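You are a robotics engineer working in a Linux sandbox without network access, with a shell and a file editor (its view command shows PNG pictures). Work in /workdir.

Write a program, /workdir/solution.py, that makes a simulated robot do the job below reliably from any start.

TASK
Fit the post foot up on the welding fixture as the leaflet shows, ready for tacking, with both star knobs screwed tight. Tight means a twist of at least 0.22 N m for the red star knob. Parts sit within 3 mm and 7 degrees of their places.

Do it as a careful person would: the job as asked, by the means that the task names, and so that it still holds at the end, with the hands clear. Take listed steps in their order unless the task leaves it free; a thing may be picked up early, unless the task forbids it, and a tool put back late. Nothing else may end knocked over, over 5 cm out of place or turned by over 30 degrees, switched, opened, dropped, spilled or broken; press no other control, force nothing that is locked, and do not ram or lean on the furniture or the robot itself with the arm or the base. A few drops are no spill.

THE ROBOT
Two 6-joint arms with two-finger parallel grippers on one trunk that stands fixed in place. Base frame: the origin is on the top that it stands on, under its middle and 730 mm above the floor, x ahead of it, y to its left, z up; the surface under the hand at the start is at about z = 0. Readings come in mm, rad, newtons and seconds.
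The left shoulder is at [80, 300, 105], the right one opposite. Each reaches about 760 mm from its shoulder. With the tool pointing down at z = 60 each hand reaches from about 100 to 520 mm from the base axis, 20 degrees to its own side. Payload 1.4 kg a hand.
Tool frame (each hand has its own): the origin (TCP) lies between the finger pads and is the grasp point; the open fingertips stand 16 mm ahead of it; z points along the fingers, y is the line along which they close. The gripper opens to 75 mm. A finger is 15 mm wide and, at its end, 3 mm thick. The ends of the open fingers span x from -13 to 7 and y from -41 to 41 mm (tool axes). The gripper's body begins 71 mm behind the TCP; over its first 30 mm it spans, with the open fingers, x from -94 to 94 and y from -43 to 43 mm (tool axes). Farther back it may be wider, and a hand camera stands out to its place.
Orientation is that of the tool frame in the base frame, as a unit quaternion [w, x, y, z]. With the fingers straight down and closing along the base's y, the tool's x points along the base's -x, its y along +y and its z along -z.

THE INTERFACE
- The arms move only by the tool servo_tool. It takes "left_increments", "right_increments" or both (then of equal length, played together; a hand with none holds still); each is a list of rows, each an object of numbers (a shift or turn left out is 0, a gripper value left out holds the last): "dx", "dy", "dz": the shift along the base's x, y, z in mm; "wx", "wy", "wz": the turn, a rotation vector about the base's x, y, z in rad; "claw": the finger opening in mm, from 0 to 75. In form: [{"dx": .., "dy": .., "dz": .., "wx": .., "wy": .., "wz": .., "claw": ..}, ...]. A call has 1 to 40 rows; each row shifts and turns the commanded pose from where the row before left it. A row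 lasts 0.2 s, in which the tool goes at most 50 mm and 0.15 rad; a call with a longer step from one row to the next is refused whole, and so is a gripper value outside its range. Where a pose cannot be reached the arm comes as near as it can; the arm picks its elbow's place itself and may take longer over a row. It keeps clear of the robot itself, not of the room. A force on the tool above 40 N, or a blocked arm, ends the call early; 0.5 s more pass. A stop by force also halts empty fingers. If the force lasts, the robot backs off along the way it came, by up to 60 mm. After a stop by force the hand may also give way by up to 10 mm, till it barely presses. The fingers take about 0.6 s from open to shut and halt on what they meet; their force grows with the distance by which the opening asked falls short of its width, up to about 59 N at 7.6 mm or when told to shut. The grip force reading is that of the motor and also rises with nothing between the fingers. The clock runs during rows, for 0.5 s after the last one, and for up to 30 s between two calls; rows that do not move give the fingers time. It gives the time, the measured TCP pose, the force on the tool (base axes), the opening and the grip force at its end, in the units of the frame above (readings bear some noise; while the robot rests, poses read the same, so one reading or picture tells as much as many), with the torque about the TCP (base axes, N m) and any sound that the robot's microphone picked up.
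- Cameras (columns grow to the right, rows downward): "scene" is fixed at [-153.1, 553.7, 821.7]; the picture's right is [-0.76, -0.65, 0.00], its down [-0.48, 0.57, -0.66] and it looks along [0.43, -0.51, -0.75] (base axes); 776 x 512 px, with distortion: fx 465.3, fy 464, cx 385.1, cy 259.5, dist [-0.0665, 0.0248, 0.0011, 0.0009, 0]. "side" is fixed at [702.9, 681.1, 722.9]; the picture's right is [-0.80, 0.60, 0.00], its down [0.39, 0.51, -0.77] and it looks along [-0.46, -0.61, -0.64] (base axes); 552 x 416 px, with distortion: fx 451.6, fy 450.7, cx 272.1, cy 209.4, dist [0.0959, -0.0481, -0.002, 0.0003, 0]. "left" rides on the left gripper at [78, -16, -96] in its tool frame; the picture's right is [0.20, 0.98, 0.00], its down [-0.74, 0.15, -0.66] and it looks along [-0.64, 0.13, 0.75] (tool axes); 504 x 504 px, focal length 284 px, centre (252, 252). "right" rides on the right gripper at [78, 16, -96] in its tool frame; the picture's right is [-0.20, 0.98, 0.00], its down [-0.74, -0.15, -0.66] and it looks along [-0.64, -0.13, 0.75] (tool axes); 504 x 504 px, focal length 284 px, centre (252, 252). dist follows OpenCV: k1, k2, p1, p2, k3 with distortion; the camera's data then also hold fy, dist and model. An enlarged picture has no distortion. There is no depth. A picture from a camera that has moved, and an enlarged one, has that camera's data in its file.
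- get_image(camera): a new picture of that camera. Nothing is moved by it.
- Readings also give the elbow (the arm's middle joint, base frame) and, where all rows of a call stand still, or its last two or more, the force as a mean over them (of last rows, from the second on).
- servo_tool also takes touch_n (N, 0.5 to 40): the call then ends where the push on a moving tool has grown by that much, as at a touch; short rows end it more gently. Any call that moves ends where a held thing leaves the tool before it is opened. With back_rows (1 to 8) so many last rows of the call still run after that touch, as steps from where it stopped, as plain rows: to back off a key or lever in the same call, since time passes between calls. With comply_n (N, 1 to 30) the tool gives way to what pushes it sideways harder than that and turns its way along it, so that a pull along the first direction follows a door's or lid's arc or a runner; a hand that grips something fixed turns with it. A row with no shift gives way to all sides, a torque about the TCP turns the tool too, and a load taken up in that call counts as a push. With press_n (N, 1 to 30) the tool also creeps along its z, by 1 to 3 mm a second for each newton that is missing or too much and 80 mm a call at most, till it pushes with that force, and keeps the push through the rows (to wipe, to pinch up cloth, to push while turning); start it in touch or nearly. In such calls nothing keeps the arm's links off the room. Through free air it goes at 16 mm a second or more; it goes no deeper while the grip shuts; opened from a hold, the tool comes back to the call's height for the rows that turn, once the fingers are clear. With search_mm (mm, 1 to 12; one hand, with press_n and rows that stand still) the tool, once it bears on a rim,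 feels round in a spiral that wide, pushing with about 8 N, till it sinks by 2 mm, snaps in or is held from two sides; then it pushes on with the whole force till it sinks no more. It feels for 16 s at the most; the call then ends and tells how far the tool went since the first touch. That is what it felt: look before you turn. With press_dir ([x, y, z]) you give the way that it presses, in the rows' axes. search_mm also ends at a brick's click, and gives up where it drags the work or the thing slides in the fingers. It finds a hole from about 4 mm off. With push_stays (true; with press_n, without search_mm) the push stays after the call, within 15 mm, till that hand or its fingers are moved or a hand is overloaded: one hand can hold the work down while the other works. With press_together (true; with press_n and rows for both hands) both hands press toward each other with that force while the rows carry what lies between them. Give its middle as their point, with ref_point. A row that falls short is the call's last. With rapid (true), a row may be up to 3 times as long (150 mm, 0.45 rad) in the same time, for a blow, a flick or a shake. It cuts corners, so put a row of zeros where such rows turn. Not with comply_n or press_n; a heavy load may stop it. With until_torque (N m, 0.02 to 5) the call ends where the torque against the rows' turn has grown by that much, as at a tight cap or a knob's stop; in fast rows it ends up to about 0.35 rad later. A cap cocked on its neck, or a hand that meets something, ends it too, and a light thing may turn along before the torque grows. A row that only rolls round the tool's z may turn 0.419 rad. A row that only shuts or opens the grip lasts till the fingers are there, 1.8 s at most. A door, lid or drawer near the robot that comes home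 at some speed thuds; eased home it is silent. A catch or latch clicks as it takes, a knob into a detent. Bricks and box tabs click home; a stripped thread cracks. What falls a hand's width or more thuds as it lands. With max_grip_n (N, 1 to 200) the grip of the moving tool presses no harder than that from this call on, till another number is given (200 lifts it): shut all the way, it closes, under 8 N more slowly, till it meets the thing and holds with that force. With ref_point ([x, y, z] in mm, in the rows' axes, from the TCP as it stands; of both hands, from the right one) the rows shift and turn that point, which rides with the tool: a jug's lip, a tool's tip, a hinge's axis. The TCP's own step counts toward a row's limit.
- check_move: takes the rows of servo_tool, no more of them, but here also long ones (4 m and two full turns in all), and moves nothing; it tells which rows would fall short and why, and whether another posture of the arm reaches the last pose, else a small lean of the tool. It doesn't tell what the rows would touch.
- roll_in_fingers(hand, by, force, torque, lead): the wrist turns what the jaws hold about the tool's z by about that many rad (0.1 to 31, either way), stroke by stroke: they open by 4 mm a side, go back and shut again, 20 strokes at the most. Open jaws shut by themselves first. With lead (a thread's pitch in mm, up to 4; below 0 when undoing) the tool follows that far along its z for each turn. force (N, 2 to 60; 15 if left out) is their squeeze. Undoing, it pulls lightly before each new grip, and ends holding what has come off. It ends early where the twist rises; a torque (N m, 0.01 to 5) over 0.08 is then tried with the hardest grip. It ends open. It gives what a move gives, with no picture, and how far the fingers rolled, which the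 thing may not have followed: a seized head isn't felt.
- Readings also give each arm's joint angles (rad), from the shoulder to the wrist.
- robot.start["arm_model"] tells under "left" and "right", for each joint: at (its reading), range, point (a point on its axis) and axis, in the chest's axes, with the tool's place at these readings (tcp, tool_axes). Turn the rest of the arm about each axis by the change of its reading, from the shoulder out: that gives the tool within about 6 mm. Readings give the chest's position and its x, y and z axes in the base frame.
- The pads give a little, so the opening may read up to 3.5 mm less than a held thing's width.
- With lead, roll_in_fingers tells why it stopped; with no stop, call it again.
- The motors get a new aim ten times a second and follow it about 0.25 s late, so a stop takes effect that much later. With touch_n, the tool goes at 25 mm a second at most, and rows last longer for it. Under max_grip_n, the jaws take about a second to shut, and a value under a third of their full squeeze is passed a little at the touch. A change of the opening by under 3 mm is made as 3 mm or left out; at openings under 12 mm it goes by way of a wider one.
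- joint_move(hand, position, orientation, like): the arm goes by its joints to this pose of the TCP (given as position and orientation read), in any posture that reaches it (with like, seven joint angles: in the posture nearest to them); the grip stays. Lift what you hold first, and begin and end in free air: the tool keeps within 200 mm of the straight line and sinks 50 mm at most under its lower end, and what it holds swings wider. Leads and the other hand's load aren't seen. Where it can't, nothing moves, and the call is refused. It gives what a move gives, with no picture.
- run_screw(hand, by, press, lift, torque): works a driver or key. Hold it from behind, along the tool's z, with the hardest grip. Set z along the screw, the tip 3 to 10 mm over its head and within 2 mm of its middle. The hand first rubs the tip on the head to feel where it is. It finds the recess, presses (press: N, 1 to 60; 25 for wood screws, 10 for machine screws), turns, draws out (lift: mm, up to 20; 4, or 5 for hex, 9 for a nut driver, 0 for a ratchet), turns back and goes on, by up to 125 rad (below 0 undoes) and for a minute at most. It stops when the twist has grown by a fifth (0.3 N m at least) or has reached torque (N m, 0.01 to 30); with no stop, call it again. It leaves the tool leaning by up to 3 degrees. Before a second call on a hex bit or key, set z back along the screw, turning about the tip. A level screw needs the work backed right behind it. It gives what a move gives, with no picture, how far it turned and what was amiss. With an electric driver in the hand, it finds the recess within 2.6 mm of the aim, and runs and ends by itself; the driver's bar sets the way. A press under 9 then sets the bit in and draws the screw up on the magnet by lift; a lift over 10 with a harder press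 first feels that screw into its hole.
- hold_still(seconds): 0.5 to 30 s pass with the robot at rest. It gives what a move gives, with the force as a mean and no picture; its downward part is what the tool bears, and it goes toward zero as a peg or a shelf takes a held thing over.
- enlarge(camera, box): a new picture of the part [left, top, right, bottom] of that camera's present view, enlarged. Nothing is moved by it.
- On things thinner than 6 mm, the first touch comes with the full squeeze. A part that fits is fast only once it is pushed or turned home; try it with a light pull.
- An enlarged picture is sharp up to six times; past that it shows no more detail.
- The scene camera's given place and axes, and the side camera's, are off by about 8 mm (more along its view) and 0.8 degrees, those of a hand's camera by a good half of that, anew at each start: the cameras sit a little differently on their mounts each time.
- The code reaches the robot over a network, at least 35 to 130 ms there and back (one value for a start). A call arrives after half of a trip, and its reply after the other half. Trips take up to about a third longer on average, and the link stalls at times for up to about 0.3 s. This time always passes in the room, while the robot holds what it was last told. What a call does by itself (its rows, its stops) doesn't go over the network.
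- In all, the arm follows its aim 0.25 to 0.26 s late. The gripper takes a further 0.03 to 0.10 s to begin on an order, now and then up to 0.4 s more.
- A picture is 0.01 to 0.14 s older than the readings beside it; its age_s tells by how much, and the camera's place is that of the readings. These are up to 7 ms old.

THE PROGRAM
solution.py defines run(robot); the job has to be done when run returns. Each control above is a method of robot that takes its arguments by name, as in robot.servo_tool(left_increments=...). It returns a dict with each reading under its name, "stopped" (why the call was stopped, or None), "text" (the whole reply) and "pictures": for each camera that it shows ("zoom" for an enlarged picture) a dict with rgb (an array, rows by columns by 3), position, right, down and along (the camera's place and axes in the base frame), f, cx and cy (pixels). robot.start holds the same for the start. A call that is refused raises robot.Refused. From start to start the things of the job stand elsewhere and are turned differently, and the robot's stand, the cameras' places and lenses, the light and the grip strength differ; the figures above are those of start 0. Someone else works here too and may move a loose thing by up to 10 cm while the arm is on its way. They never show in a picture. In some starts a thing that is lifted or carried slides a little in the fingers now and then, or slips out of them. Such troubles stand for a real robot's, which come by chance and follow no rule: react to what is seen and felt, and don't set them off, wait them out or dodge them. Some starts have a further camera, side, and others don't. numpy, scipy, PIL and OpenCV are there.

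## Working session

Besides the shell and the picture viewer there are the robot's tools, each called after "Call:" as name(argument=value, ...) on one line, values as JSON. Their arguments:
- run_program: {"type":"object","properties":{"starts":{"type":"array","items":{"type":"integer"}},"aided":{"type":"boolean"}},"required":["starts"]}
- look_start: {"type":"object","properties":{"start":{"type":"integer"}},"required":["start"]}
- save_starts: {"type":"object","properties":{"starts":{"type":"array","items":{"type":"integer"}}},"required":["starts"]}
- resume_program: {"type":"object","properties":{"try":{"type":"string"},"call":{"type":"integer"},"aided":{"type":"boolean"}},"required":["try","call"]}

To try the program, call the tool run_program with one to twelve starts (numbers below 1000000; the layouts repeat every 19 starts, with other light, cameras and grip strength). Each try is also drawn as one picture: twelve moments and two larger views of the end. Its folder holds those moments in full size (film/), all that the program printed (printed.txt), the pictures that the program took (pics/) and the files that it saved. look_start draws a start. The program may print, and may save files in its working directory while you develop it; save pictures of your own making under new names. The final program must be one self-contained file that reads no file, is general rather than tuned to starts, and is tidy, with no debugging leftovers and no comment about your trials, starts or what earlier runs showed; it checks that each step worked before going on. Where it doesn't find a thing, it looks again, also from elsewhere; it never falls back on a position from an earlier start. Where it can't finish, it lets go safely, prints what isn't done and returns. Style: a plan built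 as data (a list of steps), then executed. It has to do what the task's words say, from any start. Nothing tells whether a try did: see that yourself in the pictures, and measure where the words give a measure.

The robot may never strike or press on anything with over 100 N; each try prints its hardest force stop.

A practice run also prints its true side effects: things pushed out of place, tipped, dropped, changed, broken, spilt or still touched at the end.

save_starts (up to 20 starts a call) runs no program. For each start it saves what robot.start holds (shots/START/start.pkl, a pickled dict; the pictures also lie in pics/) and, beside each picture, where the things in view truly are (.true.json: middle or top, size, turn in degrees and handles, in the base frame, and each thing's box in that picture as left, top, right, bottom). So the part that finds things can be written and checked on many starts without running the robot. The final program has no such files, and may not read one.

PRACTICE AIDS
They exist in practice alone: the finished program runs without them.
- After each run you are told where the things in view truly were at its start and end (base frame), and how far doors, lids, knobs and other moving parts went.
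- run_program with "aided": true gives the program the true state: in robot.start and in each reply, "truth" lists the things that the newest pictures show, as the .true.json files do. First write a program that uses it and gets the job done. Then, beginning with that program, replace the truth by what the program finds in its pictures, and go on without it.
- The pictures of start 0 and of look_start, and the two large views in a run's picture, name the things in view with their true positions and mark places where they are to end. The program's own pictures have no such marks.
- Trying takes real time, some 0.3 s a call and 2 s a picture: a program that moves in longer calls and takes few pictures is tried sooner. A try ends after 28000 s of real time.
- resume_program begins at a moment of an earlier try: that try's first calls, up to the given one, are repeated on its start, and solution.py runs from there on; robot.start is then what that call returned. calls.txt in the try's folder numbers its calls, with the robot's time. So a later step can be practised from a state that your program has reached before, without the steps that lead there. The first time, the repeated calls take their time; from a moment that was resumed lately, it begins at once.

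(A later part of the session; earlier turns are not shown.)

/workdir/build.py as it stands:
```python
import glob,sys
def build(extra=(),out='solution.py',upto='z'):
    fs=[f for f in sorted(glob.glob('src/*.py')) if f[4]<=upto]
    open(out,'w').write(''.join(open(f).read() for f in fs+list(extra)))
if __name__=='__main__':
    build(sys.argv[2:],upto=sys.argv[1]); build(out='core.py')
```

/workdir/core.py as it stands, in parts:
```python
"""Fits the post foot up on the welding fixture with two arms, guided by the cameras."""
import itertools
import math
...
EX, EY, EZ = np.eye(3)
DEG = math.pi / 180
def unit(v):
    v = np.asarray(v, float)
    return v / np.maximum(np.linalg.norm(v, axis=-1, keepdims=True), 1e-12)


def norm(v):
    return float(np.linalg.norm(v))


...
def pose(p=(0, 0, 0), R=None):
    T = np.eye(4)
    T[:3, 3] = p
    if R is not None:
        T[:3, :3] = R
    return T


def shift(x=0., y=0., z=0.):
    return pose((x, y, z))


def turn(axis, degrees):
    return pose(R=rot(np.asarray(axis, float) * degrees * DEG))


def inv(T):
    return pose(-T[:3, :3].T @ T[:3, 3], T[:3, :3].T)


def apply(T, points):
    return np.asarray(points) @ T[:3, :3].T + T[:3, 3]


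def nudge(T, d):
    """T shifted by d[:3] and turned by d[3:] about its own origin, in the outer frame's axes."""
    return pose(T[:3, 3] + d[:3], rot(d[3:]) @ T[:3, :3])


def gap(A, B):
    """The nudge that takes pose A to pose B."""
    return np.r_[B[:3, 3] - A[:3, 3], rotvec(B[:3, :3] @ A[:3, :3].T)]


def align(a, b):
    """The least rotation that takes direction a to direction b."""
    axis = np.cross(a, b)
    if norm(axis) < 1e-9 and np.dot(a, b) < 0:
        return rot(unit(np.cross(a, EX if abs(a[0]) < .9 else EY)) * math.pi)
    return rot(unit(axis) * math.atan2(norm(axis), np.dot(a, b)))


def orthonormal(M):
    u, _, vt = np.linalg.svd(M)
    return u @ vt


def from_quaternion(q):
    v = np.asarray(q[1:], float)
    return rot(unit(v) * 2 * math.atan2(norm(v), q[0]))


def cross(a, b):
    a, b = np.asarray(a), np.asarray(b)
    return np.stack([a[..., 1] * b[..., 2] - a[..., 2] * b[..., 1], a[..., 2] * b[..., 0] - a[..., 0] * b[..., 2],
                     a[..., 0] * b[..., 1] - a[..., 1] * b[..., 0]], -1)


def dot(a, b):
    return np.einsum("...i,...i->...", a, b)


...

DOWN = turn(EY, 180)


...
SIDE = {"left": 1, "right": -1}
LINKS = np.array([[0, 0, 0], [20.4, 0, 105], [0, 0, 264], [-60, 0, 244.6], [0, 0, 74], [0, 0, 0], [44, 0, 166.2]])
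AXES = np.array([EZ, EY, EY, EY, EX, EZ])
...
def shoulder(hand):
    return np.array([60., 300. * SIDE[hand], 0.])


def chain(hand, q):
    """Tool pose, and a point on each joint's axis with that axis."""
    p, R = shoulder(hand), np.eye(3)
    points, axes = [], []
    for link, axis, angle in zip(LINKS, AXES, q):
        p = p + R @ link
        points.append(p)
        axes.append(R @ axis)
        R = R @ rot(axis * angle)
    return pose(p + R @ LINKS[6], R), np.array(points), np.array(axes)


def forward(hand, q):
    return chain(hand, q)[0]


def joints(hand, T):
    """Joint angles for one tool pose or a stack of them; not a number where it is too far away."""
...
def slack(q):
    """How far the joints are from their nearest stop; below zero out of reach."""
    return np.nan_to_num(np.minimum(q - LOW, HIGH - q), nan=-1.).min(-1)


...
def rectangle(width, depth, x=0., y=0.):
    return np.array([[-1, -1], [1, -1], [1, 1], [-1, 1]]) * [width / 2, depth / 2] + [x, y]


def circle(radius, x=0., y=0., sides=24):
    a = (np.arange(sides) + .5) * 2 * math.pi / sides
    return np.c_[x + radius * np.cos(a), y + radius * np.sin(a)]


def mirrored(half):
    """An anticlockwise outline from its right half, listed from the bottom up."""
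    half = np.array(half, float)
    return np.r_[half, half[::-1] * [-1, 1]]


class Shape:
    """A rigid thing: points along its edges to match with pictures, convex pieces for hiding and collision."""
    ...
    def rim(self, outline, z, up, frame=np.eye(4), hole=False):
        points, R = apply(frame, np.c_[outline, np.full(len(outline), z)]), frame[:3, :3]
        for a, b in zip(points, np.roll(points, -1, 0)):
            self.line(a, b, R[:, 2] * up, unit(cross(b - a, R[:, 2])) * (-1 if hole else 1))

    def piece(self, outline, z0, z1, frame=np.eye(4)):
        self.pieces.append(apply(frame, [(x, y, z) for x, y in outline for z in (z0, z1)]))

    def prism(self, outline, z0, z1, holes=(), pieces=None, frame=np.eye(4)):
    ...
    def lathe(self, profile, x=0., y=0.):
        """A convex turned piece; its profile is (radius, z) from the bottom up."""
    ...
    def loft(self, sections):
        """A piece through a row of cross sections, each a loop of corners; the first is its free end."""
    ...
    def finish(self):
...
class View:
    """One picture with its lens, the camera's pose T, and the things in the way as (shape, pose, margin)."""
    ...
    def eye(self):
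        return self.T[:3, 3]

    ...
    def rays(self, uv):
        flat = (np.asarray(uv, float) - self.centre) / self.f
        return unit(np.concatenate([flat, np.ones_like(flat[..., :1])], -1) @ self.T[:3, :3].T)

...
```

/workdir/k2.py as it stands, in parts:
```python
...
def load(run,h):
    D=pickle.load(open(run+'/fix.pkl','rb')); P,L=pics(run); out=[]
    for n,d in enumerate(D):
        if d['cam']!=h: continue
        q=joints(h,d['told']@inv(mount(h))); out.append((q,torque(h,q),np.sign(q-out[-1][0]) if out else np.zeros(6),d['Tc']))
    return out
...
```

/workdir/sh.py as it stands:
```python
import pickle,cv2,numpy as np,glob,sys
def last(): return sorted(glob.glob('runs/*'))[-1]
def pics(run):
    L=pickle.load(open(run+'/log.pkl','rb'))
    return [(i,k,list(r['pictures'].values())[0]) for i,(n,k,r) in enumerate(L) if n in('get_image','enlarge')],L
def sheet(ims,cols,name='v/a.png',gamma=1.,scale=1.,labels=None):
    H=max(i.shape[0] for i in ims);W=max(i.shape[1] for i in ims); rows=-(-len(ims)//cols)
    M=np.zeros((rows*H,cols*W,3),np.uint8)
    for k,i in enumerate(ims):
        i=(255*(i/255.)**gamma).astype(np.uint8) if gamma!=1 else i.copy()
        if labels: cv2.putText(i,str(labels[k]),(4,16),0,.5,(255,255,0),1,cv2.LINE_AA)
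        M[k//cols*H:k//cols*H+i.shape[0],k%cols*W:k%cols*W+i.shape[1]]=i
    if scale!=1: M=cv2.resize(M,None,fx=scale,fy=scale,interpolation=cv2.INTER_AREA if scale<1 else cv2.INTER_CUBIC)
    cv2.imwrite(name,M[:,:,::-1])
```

```bash
cd /workdir; python3 - <<'EOF'
s=open('src/a_math.py').read()
s=s.replace('''def apply(T, points):
    return np.asarray(points) @ T[:3, :3].T + T[:3, 3]
''','''def apply(T, points):
    """The points carried by one pose, or by each of a stack of poses."""
    return np.asarray(points) @ np.swapaxes(T[..., :3, :3], -1, -2) + (T[:3, 3] if T.ndim == 2 else T[..., None, :3, 3])
''')
s=s.replace('''DOWN = turn(EY, 180)
''','''def yaws(count):
    return np.array([turn(EZ, 360 * i / count) for i in range(count)])


SAME = np.eye(4)
DOWN = turn(EY, 180)
''')
open('src/a_math.py','w').write(s)
s=open('src/b_kin.py').read()
a=s.index('def chain'); b=s.index('def forward')
s=s[:a]+'''def chain(hand, q):
    """Tool pose, and a point on each joint's axis with that axis; for one set of angles or a stack of them."""
    p, R = shoulder(hand) + np.zeros(q.shape[:-1] + (3,)), np.eye(3)
    sines, cosines = np.sin(q)[..., None, None], np.cos(q)[..., None, None]
    points, axes = [], []
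    for j, K in enumerate(SPINS):
        p = p + R @ LINKS[j]
        R = R @ (np.eye(3) + sines[..., j, :, :] * K + (1 - cosines[..., j, :, :]) * (K @ K))
        points.append(p)
        axes.append(R @ AXES[j])
    T = np.zeros(q.shape[:-1] + (4, 4))
    T[..., :3, :3], T[..., :3, 3], T[..., 3, 3] = R, p + R @ LINKS[6], 1
    return T, np.stack(points, -2), np.stack(axes, -2)


'''+s[b:]
s=s.replace("LOW = ","SPINS = [np.cross(np.eye(3), axis) for axis in AXES]\nLOW = ",1)
open('src/b_kin.py','w').write(s)
s=open('src/c_shape.py').read()
s=s.replace('np.eye(4)','SAME')
s+='''

class Rod:
    """A link of an arm, as a round-ended rod between two points."""

    def __init__(self, a, b, radius):
        self.a, self.b, self.radius = a, b, radius

    def distance(self, points):
        a, along = self.a[..., None, :], (self.b - self.a)[..., None, :]
        t = np.clip(dot(points - a, along) / dot(along, along), 0, 1)
        return np.linalg.norm(points - a - t[..., None] * along, axis=-1) - self.radius

    def hides(self, points, eye, margin=0.):
        ray, hidden = points - eye, np.zeros(len(points), bool)
        squared = dot(ray, ray)
        for centre in np.linspace(self.a, self.b, 8) - eye:
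            t = np.clip(ray @ centre / squared, 0, 1)
            hidden |= np.linalg.norm(ray * t[:, None] - centre, axis=1) < self.radius + margin
        return hidden
'''
open('src/c_shape.py','w').write(s)
EOF
cat > src/d_parts.py <<'EOF'


# ---------------------------------------------------------------- the parts, the furniture and the hand

UPRIGHT = pose(R=np.array([EY, EZ, EX]).T)
PEG = [(2.6, -12), (4.1, -10.5), (4.1, 0)]
DECK = 24.


def box(x0, x1, y0, y1):
    return np.array([(x0, y0), (x1, y0), (x1, y1), (x0, y1)], float)


def tab(y):
    return [(y - 7, 0), (y - 7, -5.5), (y - 5.5, -7), (y + 5.5, -7), (y + 7, -5.5), (y + 7, 0)]


def plate(outline, pieces, pairs=()):
    """A 5 mm plate standing in the y-z plane; each of the pairs is a piece that it has on both sides."""
    pieces = list(pieces) + [np.array(piece) * [side, 1] for piece in pairs for side in (1, -1)]
    return Shape().prism(np.array(outline, float), -2.5, 2.5, pieces=pieces, frame=UPRIGHT)


def gusset_shape():
    body = [(-14, 0), (14, 0), (14, 32), (4, 32), (-14, 8)]
    return plate(body[:1] + tab(0) + body[1:], [body, tab(0)])


def cheek_shape():
    horn = [(30, 48.3), (28.3, 50), (21.7, 50), (20, 48.3), (20, 25)]
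    middle = [(14, 25), (14, 48.3), (12.3, 50)]
    return plate(mirrored(tab(16) + [(30, 0)] + horn + middle), [box(-30, 30, 0, 25), mirrored(middle)],
                 [tab(16), horn + [(30, 25)]])


def web_shape():
    middle, top = [(10.3, 0), (12, 1.7), (12, 25)], [(7, 50), (7, 57.5), (5.5, 59)]
    leg = [(18, 25), (18, 1.7), (19.7, 0), (23.3, 0), (25, 1.7)]
    return plate(mirrored(middle + leg + [(25, 50)] + top), [box(-25, 25, 25, 50), mirrored(middle), mirrored(top)],
                 [leg + [(25, 25)]])


def sole_shape():
    holes = [hole for s in (1, -1) for hole in (circle(5.6, 0, 60 * s), rectangle(6, 15, 0, 35 * s),
                                                rectangle(6, 15, 15, 16 * s), rectangle(6, 15, -15, 16 * s))]
    return Shape().prism(rectangle(50, 160), 0, 8, holes)


def crown_shape():
    return Shape().prism(rectangle(50, 70), 0, 6, [circle(11.3)] + [rectangle(15.3, 6.2, 0, y) for y in (17, -17)])


def knob_shape():
    star = circle(1, sides=48) * (17 + 1.6 * np.cos((np.arange(48) + .5) * math.pi / 4))[:, None]
    shape = Shape().lathe([(7, 0), (7, 12)]).prism(star, 12, 22.5, pieces=[star[::8] * 1.02, circle(15.5, sides=12)])
    shape.rim(star * .9, 24, 1)
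    shape.rim(circle(4.5), 24, 1, hole=True)
    shape.piece(circle(14, sides=6), 22, 24)
    return shape


def pipe_shape():
    shape = Shape().lathe([(9.2, 0), (10.6, 1.4), (10.6, 83.6), (9.2, 85)])
    shape.rim(circle(7.8), 85, 1, hole=True)
    shape.rim(circle(7.8), 0, -1, hole=True)
    return shape


def fixture_shape():
    shape = Shape(2.).prism(rectangle(156, 336), -16.3, 0)
    for i, j in itertools.product(range(-2, 3), range(-5, 6)):
        if (i, abs(j)) == (0, 3):
            shape.lathe([(4, 0), (4, 41), (3, 43)], 0, 30 * j)
        else:
            shape.rim(circle(4.8, 30 * i, 30 * j, 14), 0, 1, hole=True)
        if (abs(i), abs(j)) in ((0, 2), (0, 4), (1, 1)):
            shape.rim(circle(8.74, 30 * i, 30 * j), 0, 1, hole=True)
    return shape.finish()


class Kind:
    """A sort of part: its shape and colour, into how many like turns it divides about its z, which of its
    directions can point up when it lies free, and its grips as (closing axis, width, points between the pads)."""

    def __init__(self, name, shape, colour, turns, ups, grips):
        self.name, self.shape, self.colour, self.grips = name, shape.finish(), colour, grips
        self.round, self.symmetries = turns == 24, yaws(turns)
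        rests = [pose(R=align(unit(up), EZ)) for up in ups]
        self.rests = [shift(z=-apply(T, shape.corners)[:, 2].min()) @ T for T in rests]


BAR = Kind("rest bar", Shape().prism(rectangle(78, 16), 0, 15).lathe(PEG, 30).lathe(PEG, -30), None, 2, [EZ, EY, -EZ],
           [(EY, 16, [(x, 0, 8) for x in (-18, 0, 18)]), (EZ, 15, [(x, 0, 7.5) for x in (-10, 0, 10)])])
POST = Kind("heel post", Shape().lathe(PEG).lathe([(10, 0), (10, 23)]).lathe([(3.1, 23), (3.1, 27.3), (1.4, 29)]),
            "green", 24, [EZ, EX, (-.57, 0, -.82)], [(EY, 20, [(0, 0, z) for z in (5, 11, 17)])])
PIN = Kind("locating pin", Shape().lathe(PEG).lathe([(10, 0), (10, 15)]).lathe([(5.1, 15), (5.1, 27), (2.5, 35)]),
           "yellow", 24, [EZ, EX, (-.94, 0, -.35)], [(EY, 20, [(0, 0, z) for z in (4, 9)])])
SOLE = Kind("sole plate", sole_shape(), None, 2, [EZ], [(EX, 50, [(0, y, 4) for y in (-8, 0, 8)])])
STRAP = Kind("clamp strap", Shape().prism(box(-11, 11, -22, 38), 0, 12, [circle(4.8), circle(4, 0, 30)]), "blue", 1,
             [EZ, EX], [(EX, 22, [(0, y, 6) for y in (-8, 8, 22)]), (EZ, 12, [(0, y, 6) for y in (-12, 15)])])
KNOB = Kind("star knob", knob_shape(), "red", 6, [EZ, -EZ, EY], [(EY, 33, [(0, 0, 17)])])
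GUSSET = Kind("gusset plate", gusset_shape(), None, 1, [EX, -EX],
              [(EX, 5, [(0, 8, 22), (0, 5, 14), (0, -3, 10)]), (EY, 28, [(0, 0, 5)])])
CHEEK = Kind("cheek plate", cheek_shape(), None, 2, [EX],
             [(EX, 5, [(0, 0, 38), (0, 0, 28), (0, 20, 14), (0, -20, 14)]), (EY, 60, [(0, 0, 12), (0, 0, 24)])])
WEB = Kind("web plate", web_shape(), None, 2, [EX],
           [(EX, 5, [(0, y, 41) for y in (-12, 0, 12)]), (EY, 50, [(0, 0, 12), (0, 0, 26)])])
CROWN = Kind("crown plate", crown_shape(), None, 2, [EZ], [(EX, 50, [(0, y, 3) for y in (-10, 0, 10)])])
PIPE = Kind("socket pipe", pipe_shape(), None, 24, [EZ, EX], [(EY, 21.2, [(0, 0, z) for z in (22, 42, 66, 74)])])
FIXTURE = fixture_shape()

FINGER = [(16, 6.3, -5.5, 2.6), (-15, 8.7, -29, 5.6), (-40, 10.5, -47, 13.5), (-58, 11.5, -70, 19.5)]
MOUNTS = {hand: pose((78.4, -16.2 * s, -96.2), orthonormal(np.array(
    [[.203 * s, .979, 0], [-.7383, .1528 * s, -.657], [-.6432, .1335 * s, .754]]).T)) for hand, s in SIDE.items()}


@functools.lru_cache(None)
def fingers_shape(opening, spacing=2.):
    """Both fingers, from their sections (z, front x, back x, thickness)."""
    shape = Shape(spacing)
    for side in (1, -1):
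        shape.loft([[(x, side * (opening / 2 + t), z) for x, t in ((front, 0), (front, thick), (back, thick), (back, 0))]
                    for z, front, back, thick in FINGER])
    return shape.finish()


@functools.lru_cache(None)
def body_shape(hand, opening):
    """The hand behind its fingers, with the camera."""
    shape, half = Shape(16.), opening / 2
    for x0, x1, y0, y1, z0, z1 in ((-98, 12, half, half + 22, -71, -57), (-98, 12, -half - 22, -half, -71, -57),
                                   (-94, 4, -46, 46, -90, -66), (-96, -14, -32, 32, -195, -90)):
        shape.prism(box(x0, x1, y0, y1), z0, z1)
    shape.prism(rectangle(22, 22), -24, -1, frame=MOUNTS[hand])
    return shape.finish()
EOF
sed -i 's/^import itertools/import functools\nimport itertools/' src/a_math.py
cat > src/f_world.py <<'EOF'


# ---------------------------------------------------------------- what is known of the table

class Trouble(Exception):
    """Something did not go as meant; the step has to be looked at and tried anew."""


class Thing:
    """A part or a piece of furniture at the pose T."""

    def __init__(self, shape, T, kind=None, name=None):
        self.shape, self.T, self.kind, self.name = shape, T, kind, name or kind.name
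        self.holder, self.step = None, None

    @property
    def middle(self):
        return apply(self.T, self.shape.middle)


class Relief:
    """A height map of things, grown by each of the margins, to test many points at once."""

    CORNER, CELL, SIZE, MARGINS = np.array([-150., -825.]), 1.5, (620, 1130), (1.5, 4.5, 9.)

    def __init__(self, things):
        heights = np.full(self.SIZE, -99, np.float32)
        slabs = [apply(thing.T, piece) for thing in things for piece in thing.shape.pieces]
        for slab in sorted(slabs, key=lambda corners: corners[:, 2].max()):
            outline = cv2.convexHull(((slab[:, :2] - self.CORNER) / self.CELL * 16).astype(np.int32)[:, ::-1].copy())
            cv2.fillConvexPoly(heights, outline, float(slab[:, 2].max()), shift=4)
        self.maps = []
        for margin in self.MARGINS:
            disc = cv2.getStructuringElement(cv2.MORPH_ELLIPSE, (2 * round(margin / self.CELL) + 1,) * 2)
            self.maps.append(np.maximum(cv2.dilate(heights, disc), 0) + margin * .6)

    def room(self, points):
        """For each point, how many of the margins it keeps."""
        cells = np.clip((points[..., :2] - self.CORNER) / self.CELL + .5, 0, np.array(self.SIZE) - 1).astype(np.int32)
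        index = cells[..., 0] * self.SIZE[1] + cells[..., 1]
        return sum((points[..., 2] > heights.ravel()[index]).astype(np.int8) for heights in self.maps)

    def height(self, points):
        cells = np.clip((points[..., :2] - self.CORNER) / self.CELL + .5, 0, np.array(self.SIZE) - 1).astype(np.int32)
        return self.maps[-1][cells[..., 0], cells[..., 1]]


class World:
    def __init__(self):
        self.things, self.fixture, self.kept = [], None, (None, None)
        self.add(Shape().lathe([(48, 0), (48, 900)]).finish(), SAME, name="mast")
        for hand in SIDE:
            self.add(Shape().prism(rectangle(76, 204), 0, 8).finish(), pose(shoulder(hand)), name="arm's foot")

    def add(self, shape, T, kind=None, name=None):
        self.things.append(Thing(shape, T, kind, name))
        return self.things[-1]

    def standing(self, without=None):
        return [thing for thing in self.things if thing.holder is None and thing is not without]

    def relief(self, without=None):
        things = self.standing(without)
        key = b"".join(thing.T.tobytes() for thing in things)
        if self.kept[0] != key:
            self.kept = key, Relief(things)
        return self.kept[1]

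    def blockers(self, without=(), margin=0.):
        return [(thing.shape, thing.T, margin) for thing in self.things if thing not in without]
EOF
cat > src/g_arm.py <<'EOF'


# ---------------------------------------------------------------- the arms

FRICTION = np.array([3.7, 17, -15, 10, 12, 10]) / 1000
ROW_KEYS = ("dx", "dy", "dz", "wx", "wy", "wz")
ERROR_SPREAD = np.r_[[6.] * 3, [1.5 * DEG] * 3, [2 * DEG] * 3, [3 * DEG, 5 * DEG], [4.] * 3, [.4 * DEG] * 3]


@functools.lru_cache(None)
def hand_points(hand, opening):
    """Points all over the hand, and how many margins each has to keep."""
    fingers = fingers_shape(opening, 5.)
    tips = fingers.corners[fingers.corners[:, 2] > 0]
    points = np.r_[tips, fingers.samples[:, :3], body_shape(hand, opening).samples[:, :3]]
    points = points[(points[:, 2] > -125) | (points[:, 2] < -190)]
    return points, np.where(points[:, 2] < -25, 2, 1)


class Arm:
    """One arm. Angles are those of the motors; poses are true ones, by the errors that calibration has found."""

    def __init__(self, robot, hand, world):
        self.robot, self.hand, self.world, self.other = robot, hand, world, None
        self.load, self.grasp = None, None
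        self.set_errors(np.zeros(len(ERROR_SPREAD)))
        self.note(robot.start)
        self.command = self.reading

    def set_errors(self, errors):
        """The errors are a nudge of the arm's foot, offsets of five joints, and a nudge of the camera."""
        foot = pose(shoulder(self.hand))
        self.errors, self.base = errors, nudge(foot, errors[:6]) @ inv(foot)
        self.offsets, self.mount = np.r_[0, errors[6:11]], nudge(MOUNTS[self.hand], errors[11:])

    def note(self, reply):
        self.reading = pose(reply[self.hand + "_position"], from_quaternion(reply[self.hand + "_orientation"]))
        self.q, self.opening = joints(self.hand, self.reading), reply[self.hand + "_gripper_width"]
        self.force = np.array(reply[self.hand + "_contact_force"])
        if self.load:
            self.load.T = self.tool() @ inv(self.grasp)

    def tool(self, q=None):
        return self.base @ forward(self.hand, (self.q if q is None else q) + self.offsets)

    def solve(self, T):
        return joints(self.hand, inv(self.base) @ T) - self.offsets

    def camera_jacobian(self, q):
        """The camera's pose, and its nudge for each of the errors."""
        T, points, axes = chain(self.hand, q + self.offsets)
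        T = self.base @ T
        camera = T @ self.mount
        points = np.r_[[apply(self.base, shoulder(self.hand))] * 3, apply(self.base, points[1:]), [camera[:3, 3]] * 3]
        axes = np.r_[np.eye(3), axes[1:] @ self.base[:3, :3].T, T[:3, :3].T]
        turns = np.c_[cross(axes, camera[:3, 3] - points), axes]
        return camera, np.r_[np.eye(3, 6), turns[:8], np.c_[T[:3, :3].T, np.zeros((3, 3))], turns[8:]].T

    def rods(self, q=None):
        p = apply(self.base, chain(self.hand, self.q if q is None else q)[1])
        return [Rod(p[..., a, :], p[..., b, :], radius) for a, b, radius in ((0, 1, 44), (1, 2, 44), (2, 3, 48), (3, 4, 40))]

    def blockers(self, margin=2.):
        T, opening = self.tool(), round(self.opening)
        return [(fingers_shape(opening), T, margin), (body_shape(self.hand, opening), T, margin)] + [
            (rod, SAME, margin) for rod in self.rods()[:3]]

    def room(self, q, opening, relief, extra=None):
        """For each of a stack of postures, the margins that the hand keeps: 0 is too few, 3 is all."""
        points, needed = hand_points(self.hand, round(opening))
        if extra is not None:
            points, needed = np.r_[points, extra], np.r_[needed, np.ones(len(extra), int)]
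        placed = apply(self.tool(q).astype(np.float32), points.astype(np.float32))
        kept = relief.room(placed)
        near = np.min([rod.distance(placed[:, ::4]).min(1) for rod in self.rods(q)[:2]], 0)
        return kept.min(1) * (kept >= needed).all(1) * (near > 6)

    # -------- moving

    def call(self, control, **arguments):
        try:
            reply = getattr(self.robot, control)(**arguments)
        except self.robot.Refused as refusal:
            raise Trouble(f"{control} was refused: {refusal}")
        self.note(reply)
        self.other.note(reply)
        return reply

    def send(self, path, claw=None, **options):
        """Play a row for each posture of the path; why it was stopped, if it was."""
        rows = []
        for target in forward(self.hand, np.array(path)):
            d = gap(self.command, target)
            count = int(max(norm(d[:3]) / 48, norm(d[3:]) / .145)) + 1
            step = np.r_[(d[:3] / count).round(1), (d[3:] / count).round(3)]
            for _ in range(count):
                rows.append(dict(zip(ROW_KEYS, step.tolist())))
                self.command = nudge(self.command, step)
        if claw is not None:
            rows[0]["claw"] = float(np.clip(claw, 0, 75))
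        for first in range(0, len(rows), 40):
            stopped = self.call("servo_tool", **{self.hand + "_increments": rows[first:first + 40]}, **options)["stopped"]
            if stopped:
                self.command = self.reading
                return stopped

    @property
    def aim(self):
        return joints(self.hand, self.command)

    def line(self, start, end, step=12.):
        """Postures along the straight line between two postures, without the first."""
        A = self.tool(start)
        d = gap(A, self.tool(end))
        count = int(max(norm(d[:3]), norm(d[3:]) * 200) / step) + 1
        path = self.solve(np.array([nudge(A, d * (i + 1) / count) for i in range(count)]))
        return list(np.where(slack(path)[:, None] > 0, path, np.linspace(start, end, count + 1)[1:]))

    def glide(self, q, step=12., claw=None, landing=False):
        """Go straight to a posture. A landing ends in a dying shake that frees the joints from their friction."""
        if not slack(q) > -.02:
            raise Trouble("a pose is out of reach")
        self.follow(self.line(self.aim, q, step), claw, landing)

    def follow(self, path, claw=None, landing=False):
        shake = [path[-1] + FRICTION * size * (-1) ** i for i, size in enumerate(np.linspace(1.6, 0, 14))]
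        stopped = self.send(path + shake if landing else path, claw)
        if stopped:
            raise Trouble(f"the {self.hand} arm was stopped: {stopped}")
        if landing:
            self.miss = gap(self.command, self.reading)
            self.command = nudge(self.command, self.miss * (1 if norm(self.miss[:3]) > 1.5 else .5))

    def settle(self, q, within=1.2, step=12., claw=None):
        for _ in range(4):
            self.glide(q, step, claw, landing=True)
            if norm(self.miss[:3]) < within and norm(self.miss[3:]) < .01 * within:
                return

    def raised(self, q, height):
        """The posture up to that much straight above q; where the reach ends, the shoulder lifts the rest."""
        T = self.tool(q)
        for share in (1, .75, .5, .25, 0):
            above = self.solve(shift(z=height * share) @ T) if share else q.copy()
            if slack(above) > .02 or not share:
                above[1] -= height * (1 - share) / max(norm(T[:2, 3] - shoulder(self.hand)[:2]), 150)
                return above

    def route(self, goal, opening):
        """A path up, across and down that clears all known things."""
        relief, start = self.world.relief(), self.aim
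        held = apply(inv(self.grasp), self.load.shape.corners) if self.load else None
        points = hand_points(self.hand, round(opening))[0]
        points = points if held is None else np.r_[points, held]
        for up, down in sorted(itertools.product((0, 25, 50, 85, 130, 190), repeat=2), key=sum):
            a, b = self.raised(start, up), self.raised(goal, down)
            dense = np.linspace(a, b, int(np.abs(b - a).max() / .02) + 2)
            placed = apply(self.tool(dense), points)
            travelled = np.linalg.norm(placed[:, 0] - placed[0, 0], axis=1)
            to_go = np.linalg.norm(placed[:, 0] - placed[-1, 0], axis=1)
            needed = np.minimum(np.minimum(travelled, to_go) * .4, 16)
            if ((placed[..., 2] - relief.height(placed)).min(1) > needed).all() and self.room(dense, opening, relief, held).all():
                break
        else:
            raise Trouble("no clear path")
        pace = .07 if self.load else .11
        count = int(1.4 * max(np.abs(b - a).max(), np.abs(b - a)[3:].sum() / 1.5) / pace) + 2
        across = [a + (b - a) * (1 - math.cos(math.pi * (i + 1) / count)) / 2 for i in range(count)]
        return (self.line(start, a, 20.) + [a] if up else []) + across + ([b] + self.line(b, goal, 15.) if down else [])

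    def travel(self, q, claw=None, landing=False):
        self.follow(self.route(q, max(self.opening, claw or 0)), claw, landing)

    # -------- looking

    def look(self, point=None, span=None):
        """A picture from this hand; given a point, enlarged to show a span of so many millimetres round it."""
        camera = self.tool() @ self.mount
        local = apply(inv(camera), point) if point is not None else None
        half = 252 if local is None else int(np.clip(142 * span / max(local[2], 1), 70, 252))
        if half > 235:
            reply = self.robot.get_image(camera=self.hand)
        else:
            u, v = np.clip(local[:2] / local[2] * 284 + 252, half, 504 - half).astype(int).tolist()
            reply = self.robot.enlarge(camera=self.hand, box=[u - half, v - half, u + half, v + half])
        view = View(next(iter(reply["pictures"].values())))
        view.arm, view.q, view.opening, view.T = self, self.q, self.opening, camera
        view.hands = view.blockers = self.blockers() + self.other.blockers(6.)
        return view
EOF
python3 build.py z; python3 -c "
from core import *
q=np.random.randn(5,6)*.3+[0,.4,1.3,1.2,0,0]
print(np.abs(joints('left',forward('left',q))-q).max(), len(hand_points('left',30)[0]))
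for k in (BAR,POST,PIN,KNOB): print([T[2,3].round(1) for T in k.rests])
for r in (130,150,170,190,220,260):
  print(r,[(t,max([z for z in range(0,300,10) if slack(joints('left',shift(60+r,300,z)@turn(EY,-t)@DOWN))>.08] or [-1])) for t in (-30,-20,-10,0,10,20)])
"
```

```text
1.1102230246251565e-15 338
[np.float64(12.0), np.float64(8.0), np.float64(15.0)]
[np.float64(12.0), np.float64(9.7), np.float64(24.6)]
[np.float64(12.0), np.float64(9.7), np.float64(14.5)]
[np.float64(0.0), np.float64(24.0), np.float64(16.9)]
130 [(-30, 80), (-20, 100), (-10, 120), (0, 140), (10, 160), (20, 190)]
150 [(-30, 70), (-20, 100), (-10, 120), (0, 140), (10, 170), (20, 200)]
170 [(-30, 70), (-20, 100), (-10, 120), (0, 150), (10, 180), (20, 210)]
190 [(-30, 60), (-20, 90), (-10, 120), (0, 150), (10, 190), (20, 220)]
220 [(-30, 50), (-20, 90), (-10, 120), (0, 160), (10, 190), (20, 230)]
260 [(-30, 20), (-20, 70), (-10, 110), (0, 150), (10, 190), (20, 240)]
```

```bash
cd /workdir; python3 -c "
from dbg import *
r=pickle.load(open('shots/4/start.pkl','rb'));r0=pickle.load(open('shots/0/start.pkl','rb'))
sheet([View(r0['pictures']['scene']).rgb,View(r0['pictures']['side']).rgb,View(r['pictures']['scene']).rgb,View(r['pictures']['side']).rgb],2,gamma=.7)
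"
```

```text
(no output)
```

View /workdir/v/a.png

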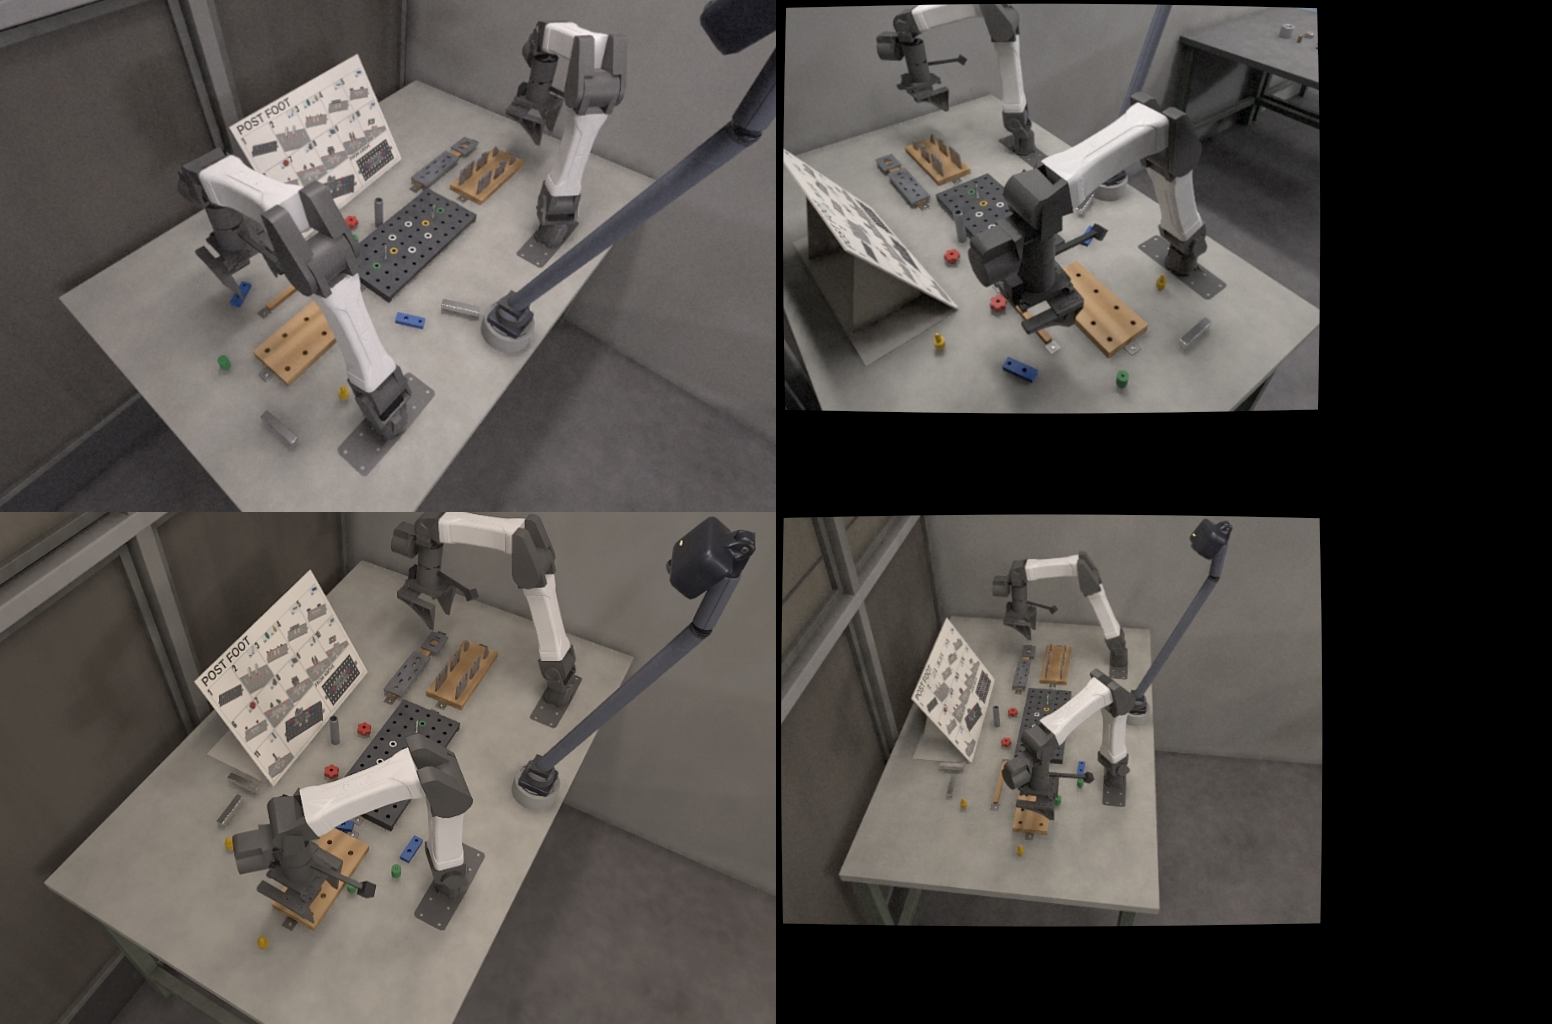

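```bash
cd /workdir; python3 -c "
from dbg import *
r=pickle.load(open('shots/4/start.pkl','rb'))
a,b=View(r['pictures']['scene']),View(r['pictures']['side'])
def tri(p,q):
    A=np.zeros((3,3));y=np.zeros(3)
    for v,u in((a,p),(b,q)):
        d=v.rays(np.array(u,float)-[0,512]-([776,0] if v is b else [0,0])); M=np.eye(3)-np.outer(d,d); A+=M;y+=M@v.eye
    return np.linalg.solve(A,y).round(0)
for p,q in(((310,571),(947,619)),((195,681),(911,698)),((274,784),(969,760)),((368,672),(996,682)),((207,751),(914,759)),((700,634),(1215,577)),((536,780),(1137,700)),((712,555),(1210,538))): print(tri(p,q))
"
```

```text
[ 696. -191.  216.]
[699. 241. 217.]
[553. 225. -67.]
[ 545. -210.  -75.]
[742. 239. -57.]
[-173.  -67.  497.]
[  0. -31.  26.]
[-140. -105.  603.]
```

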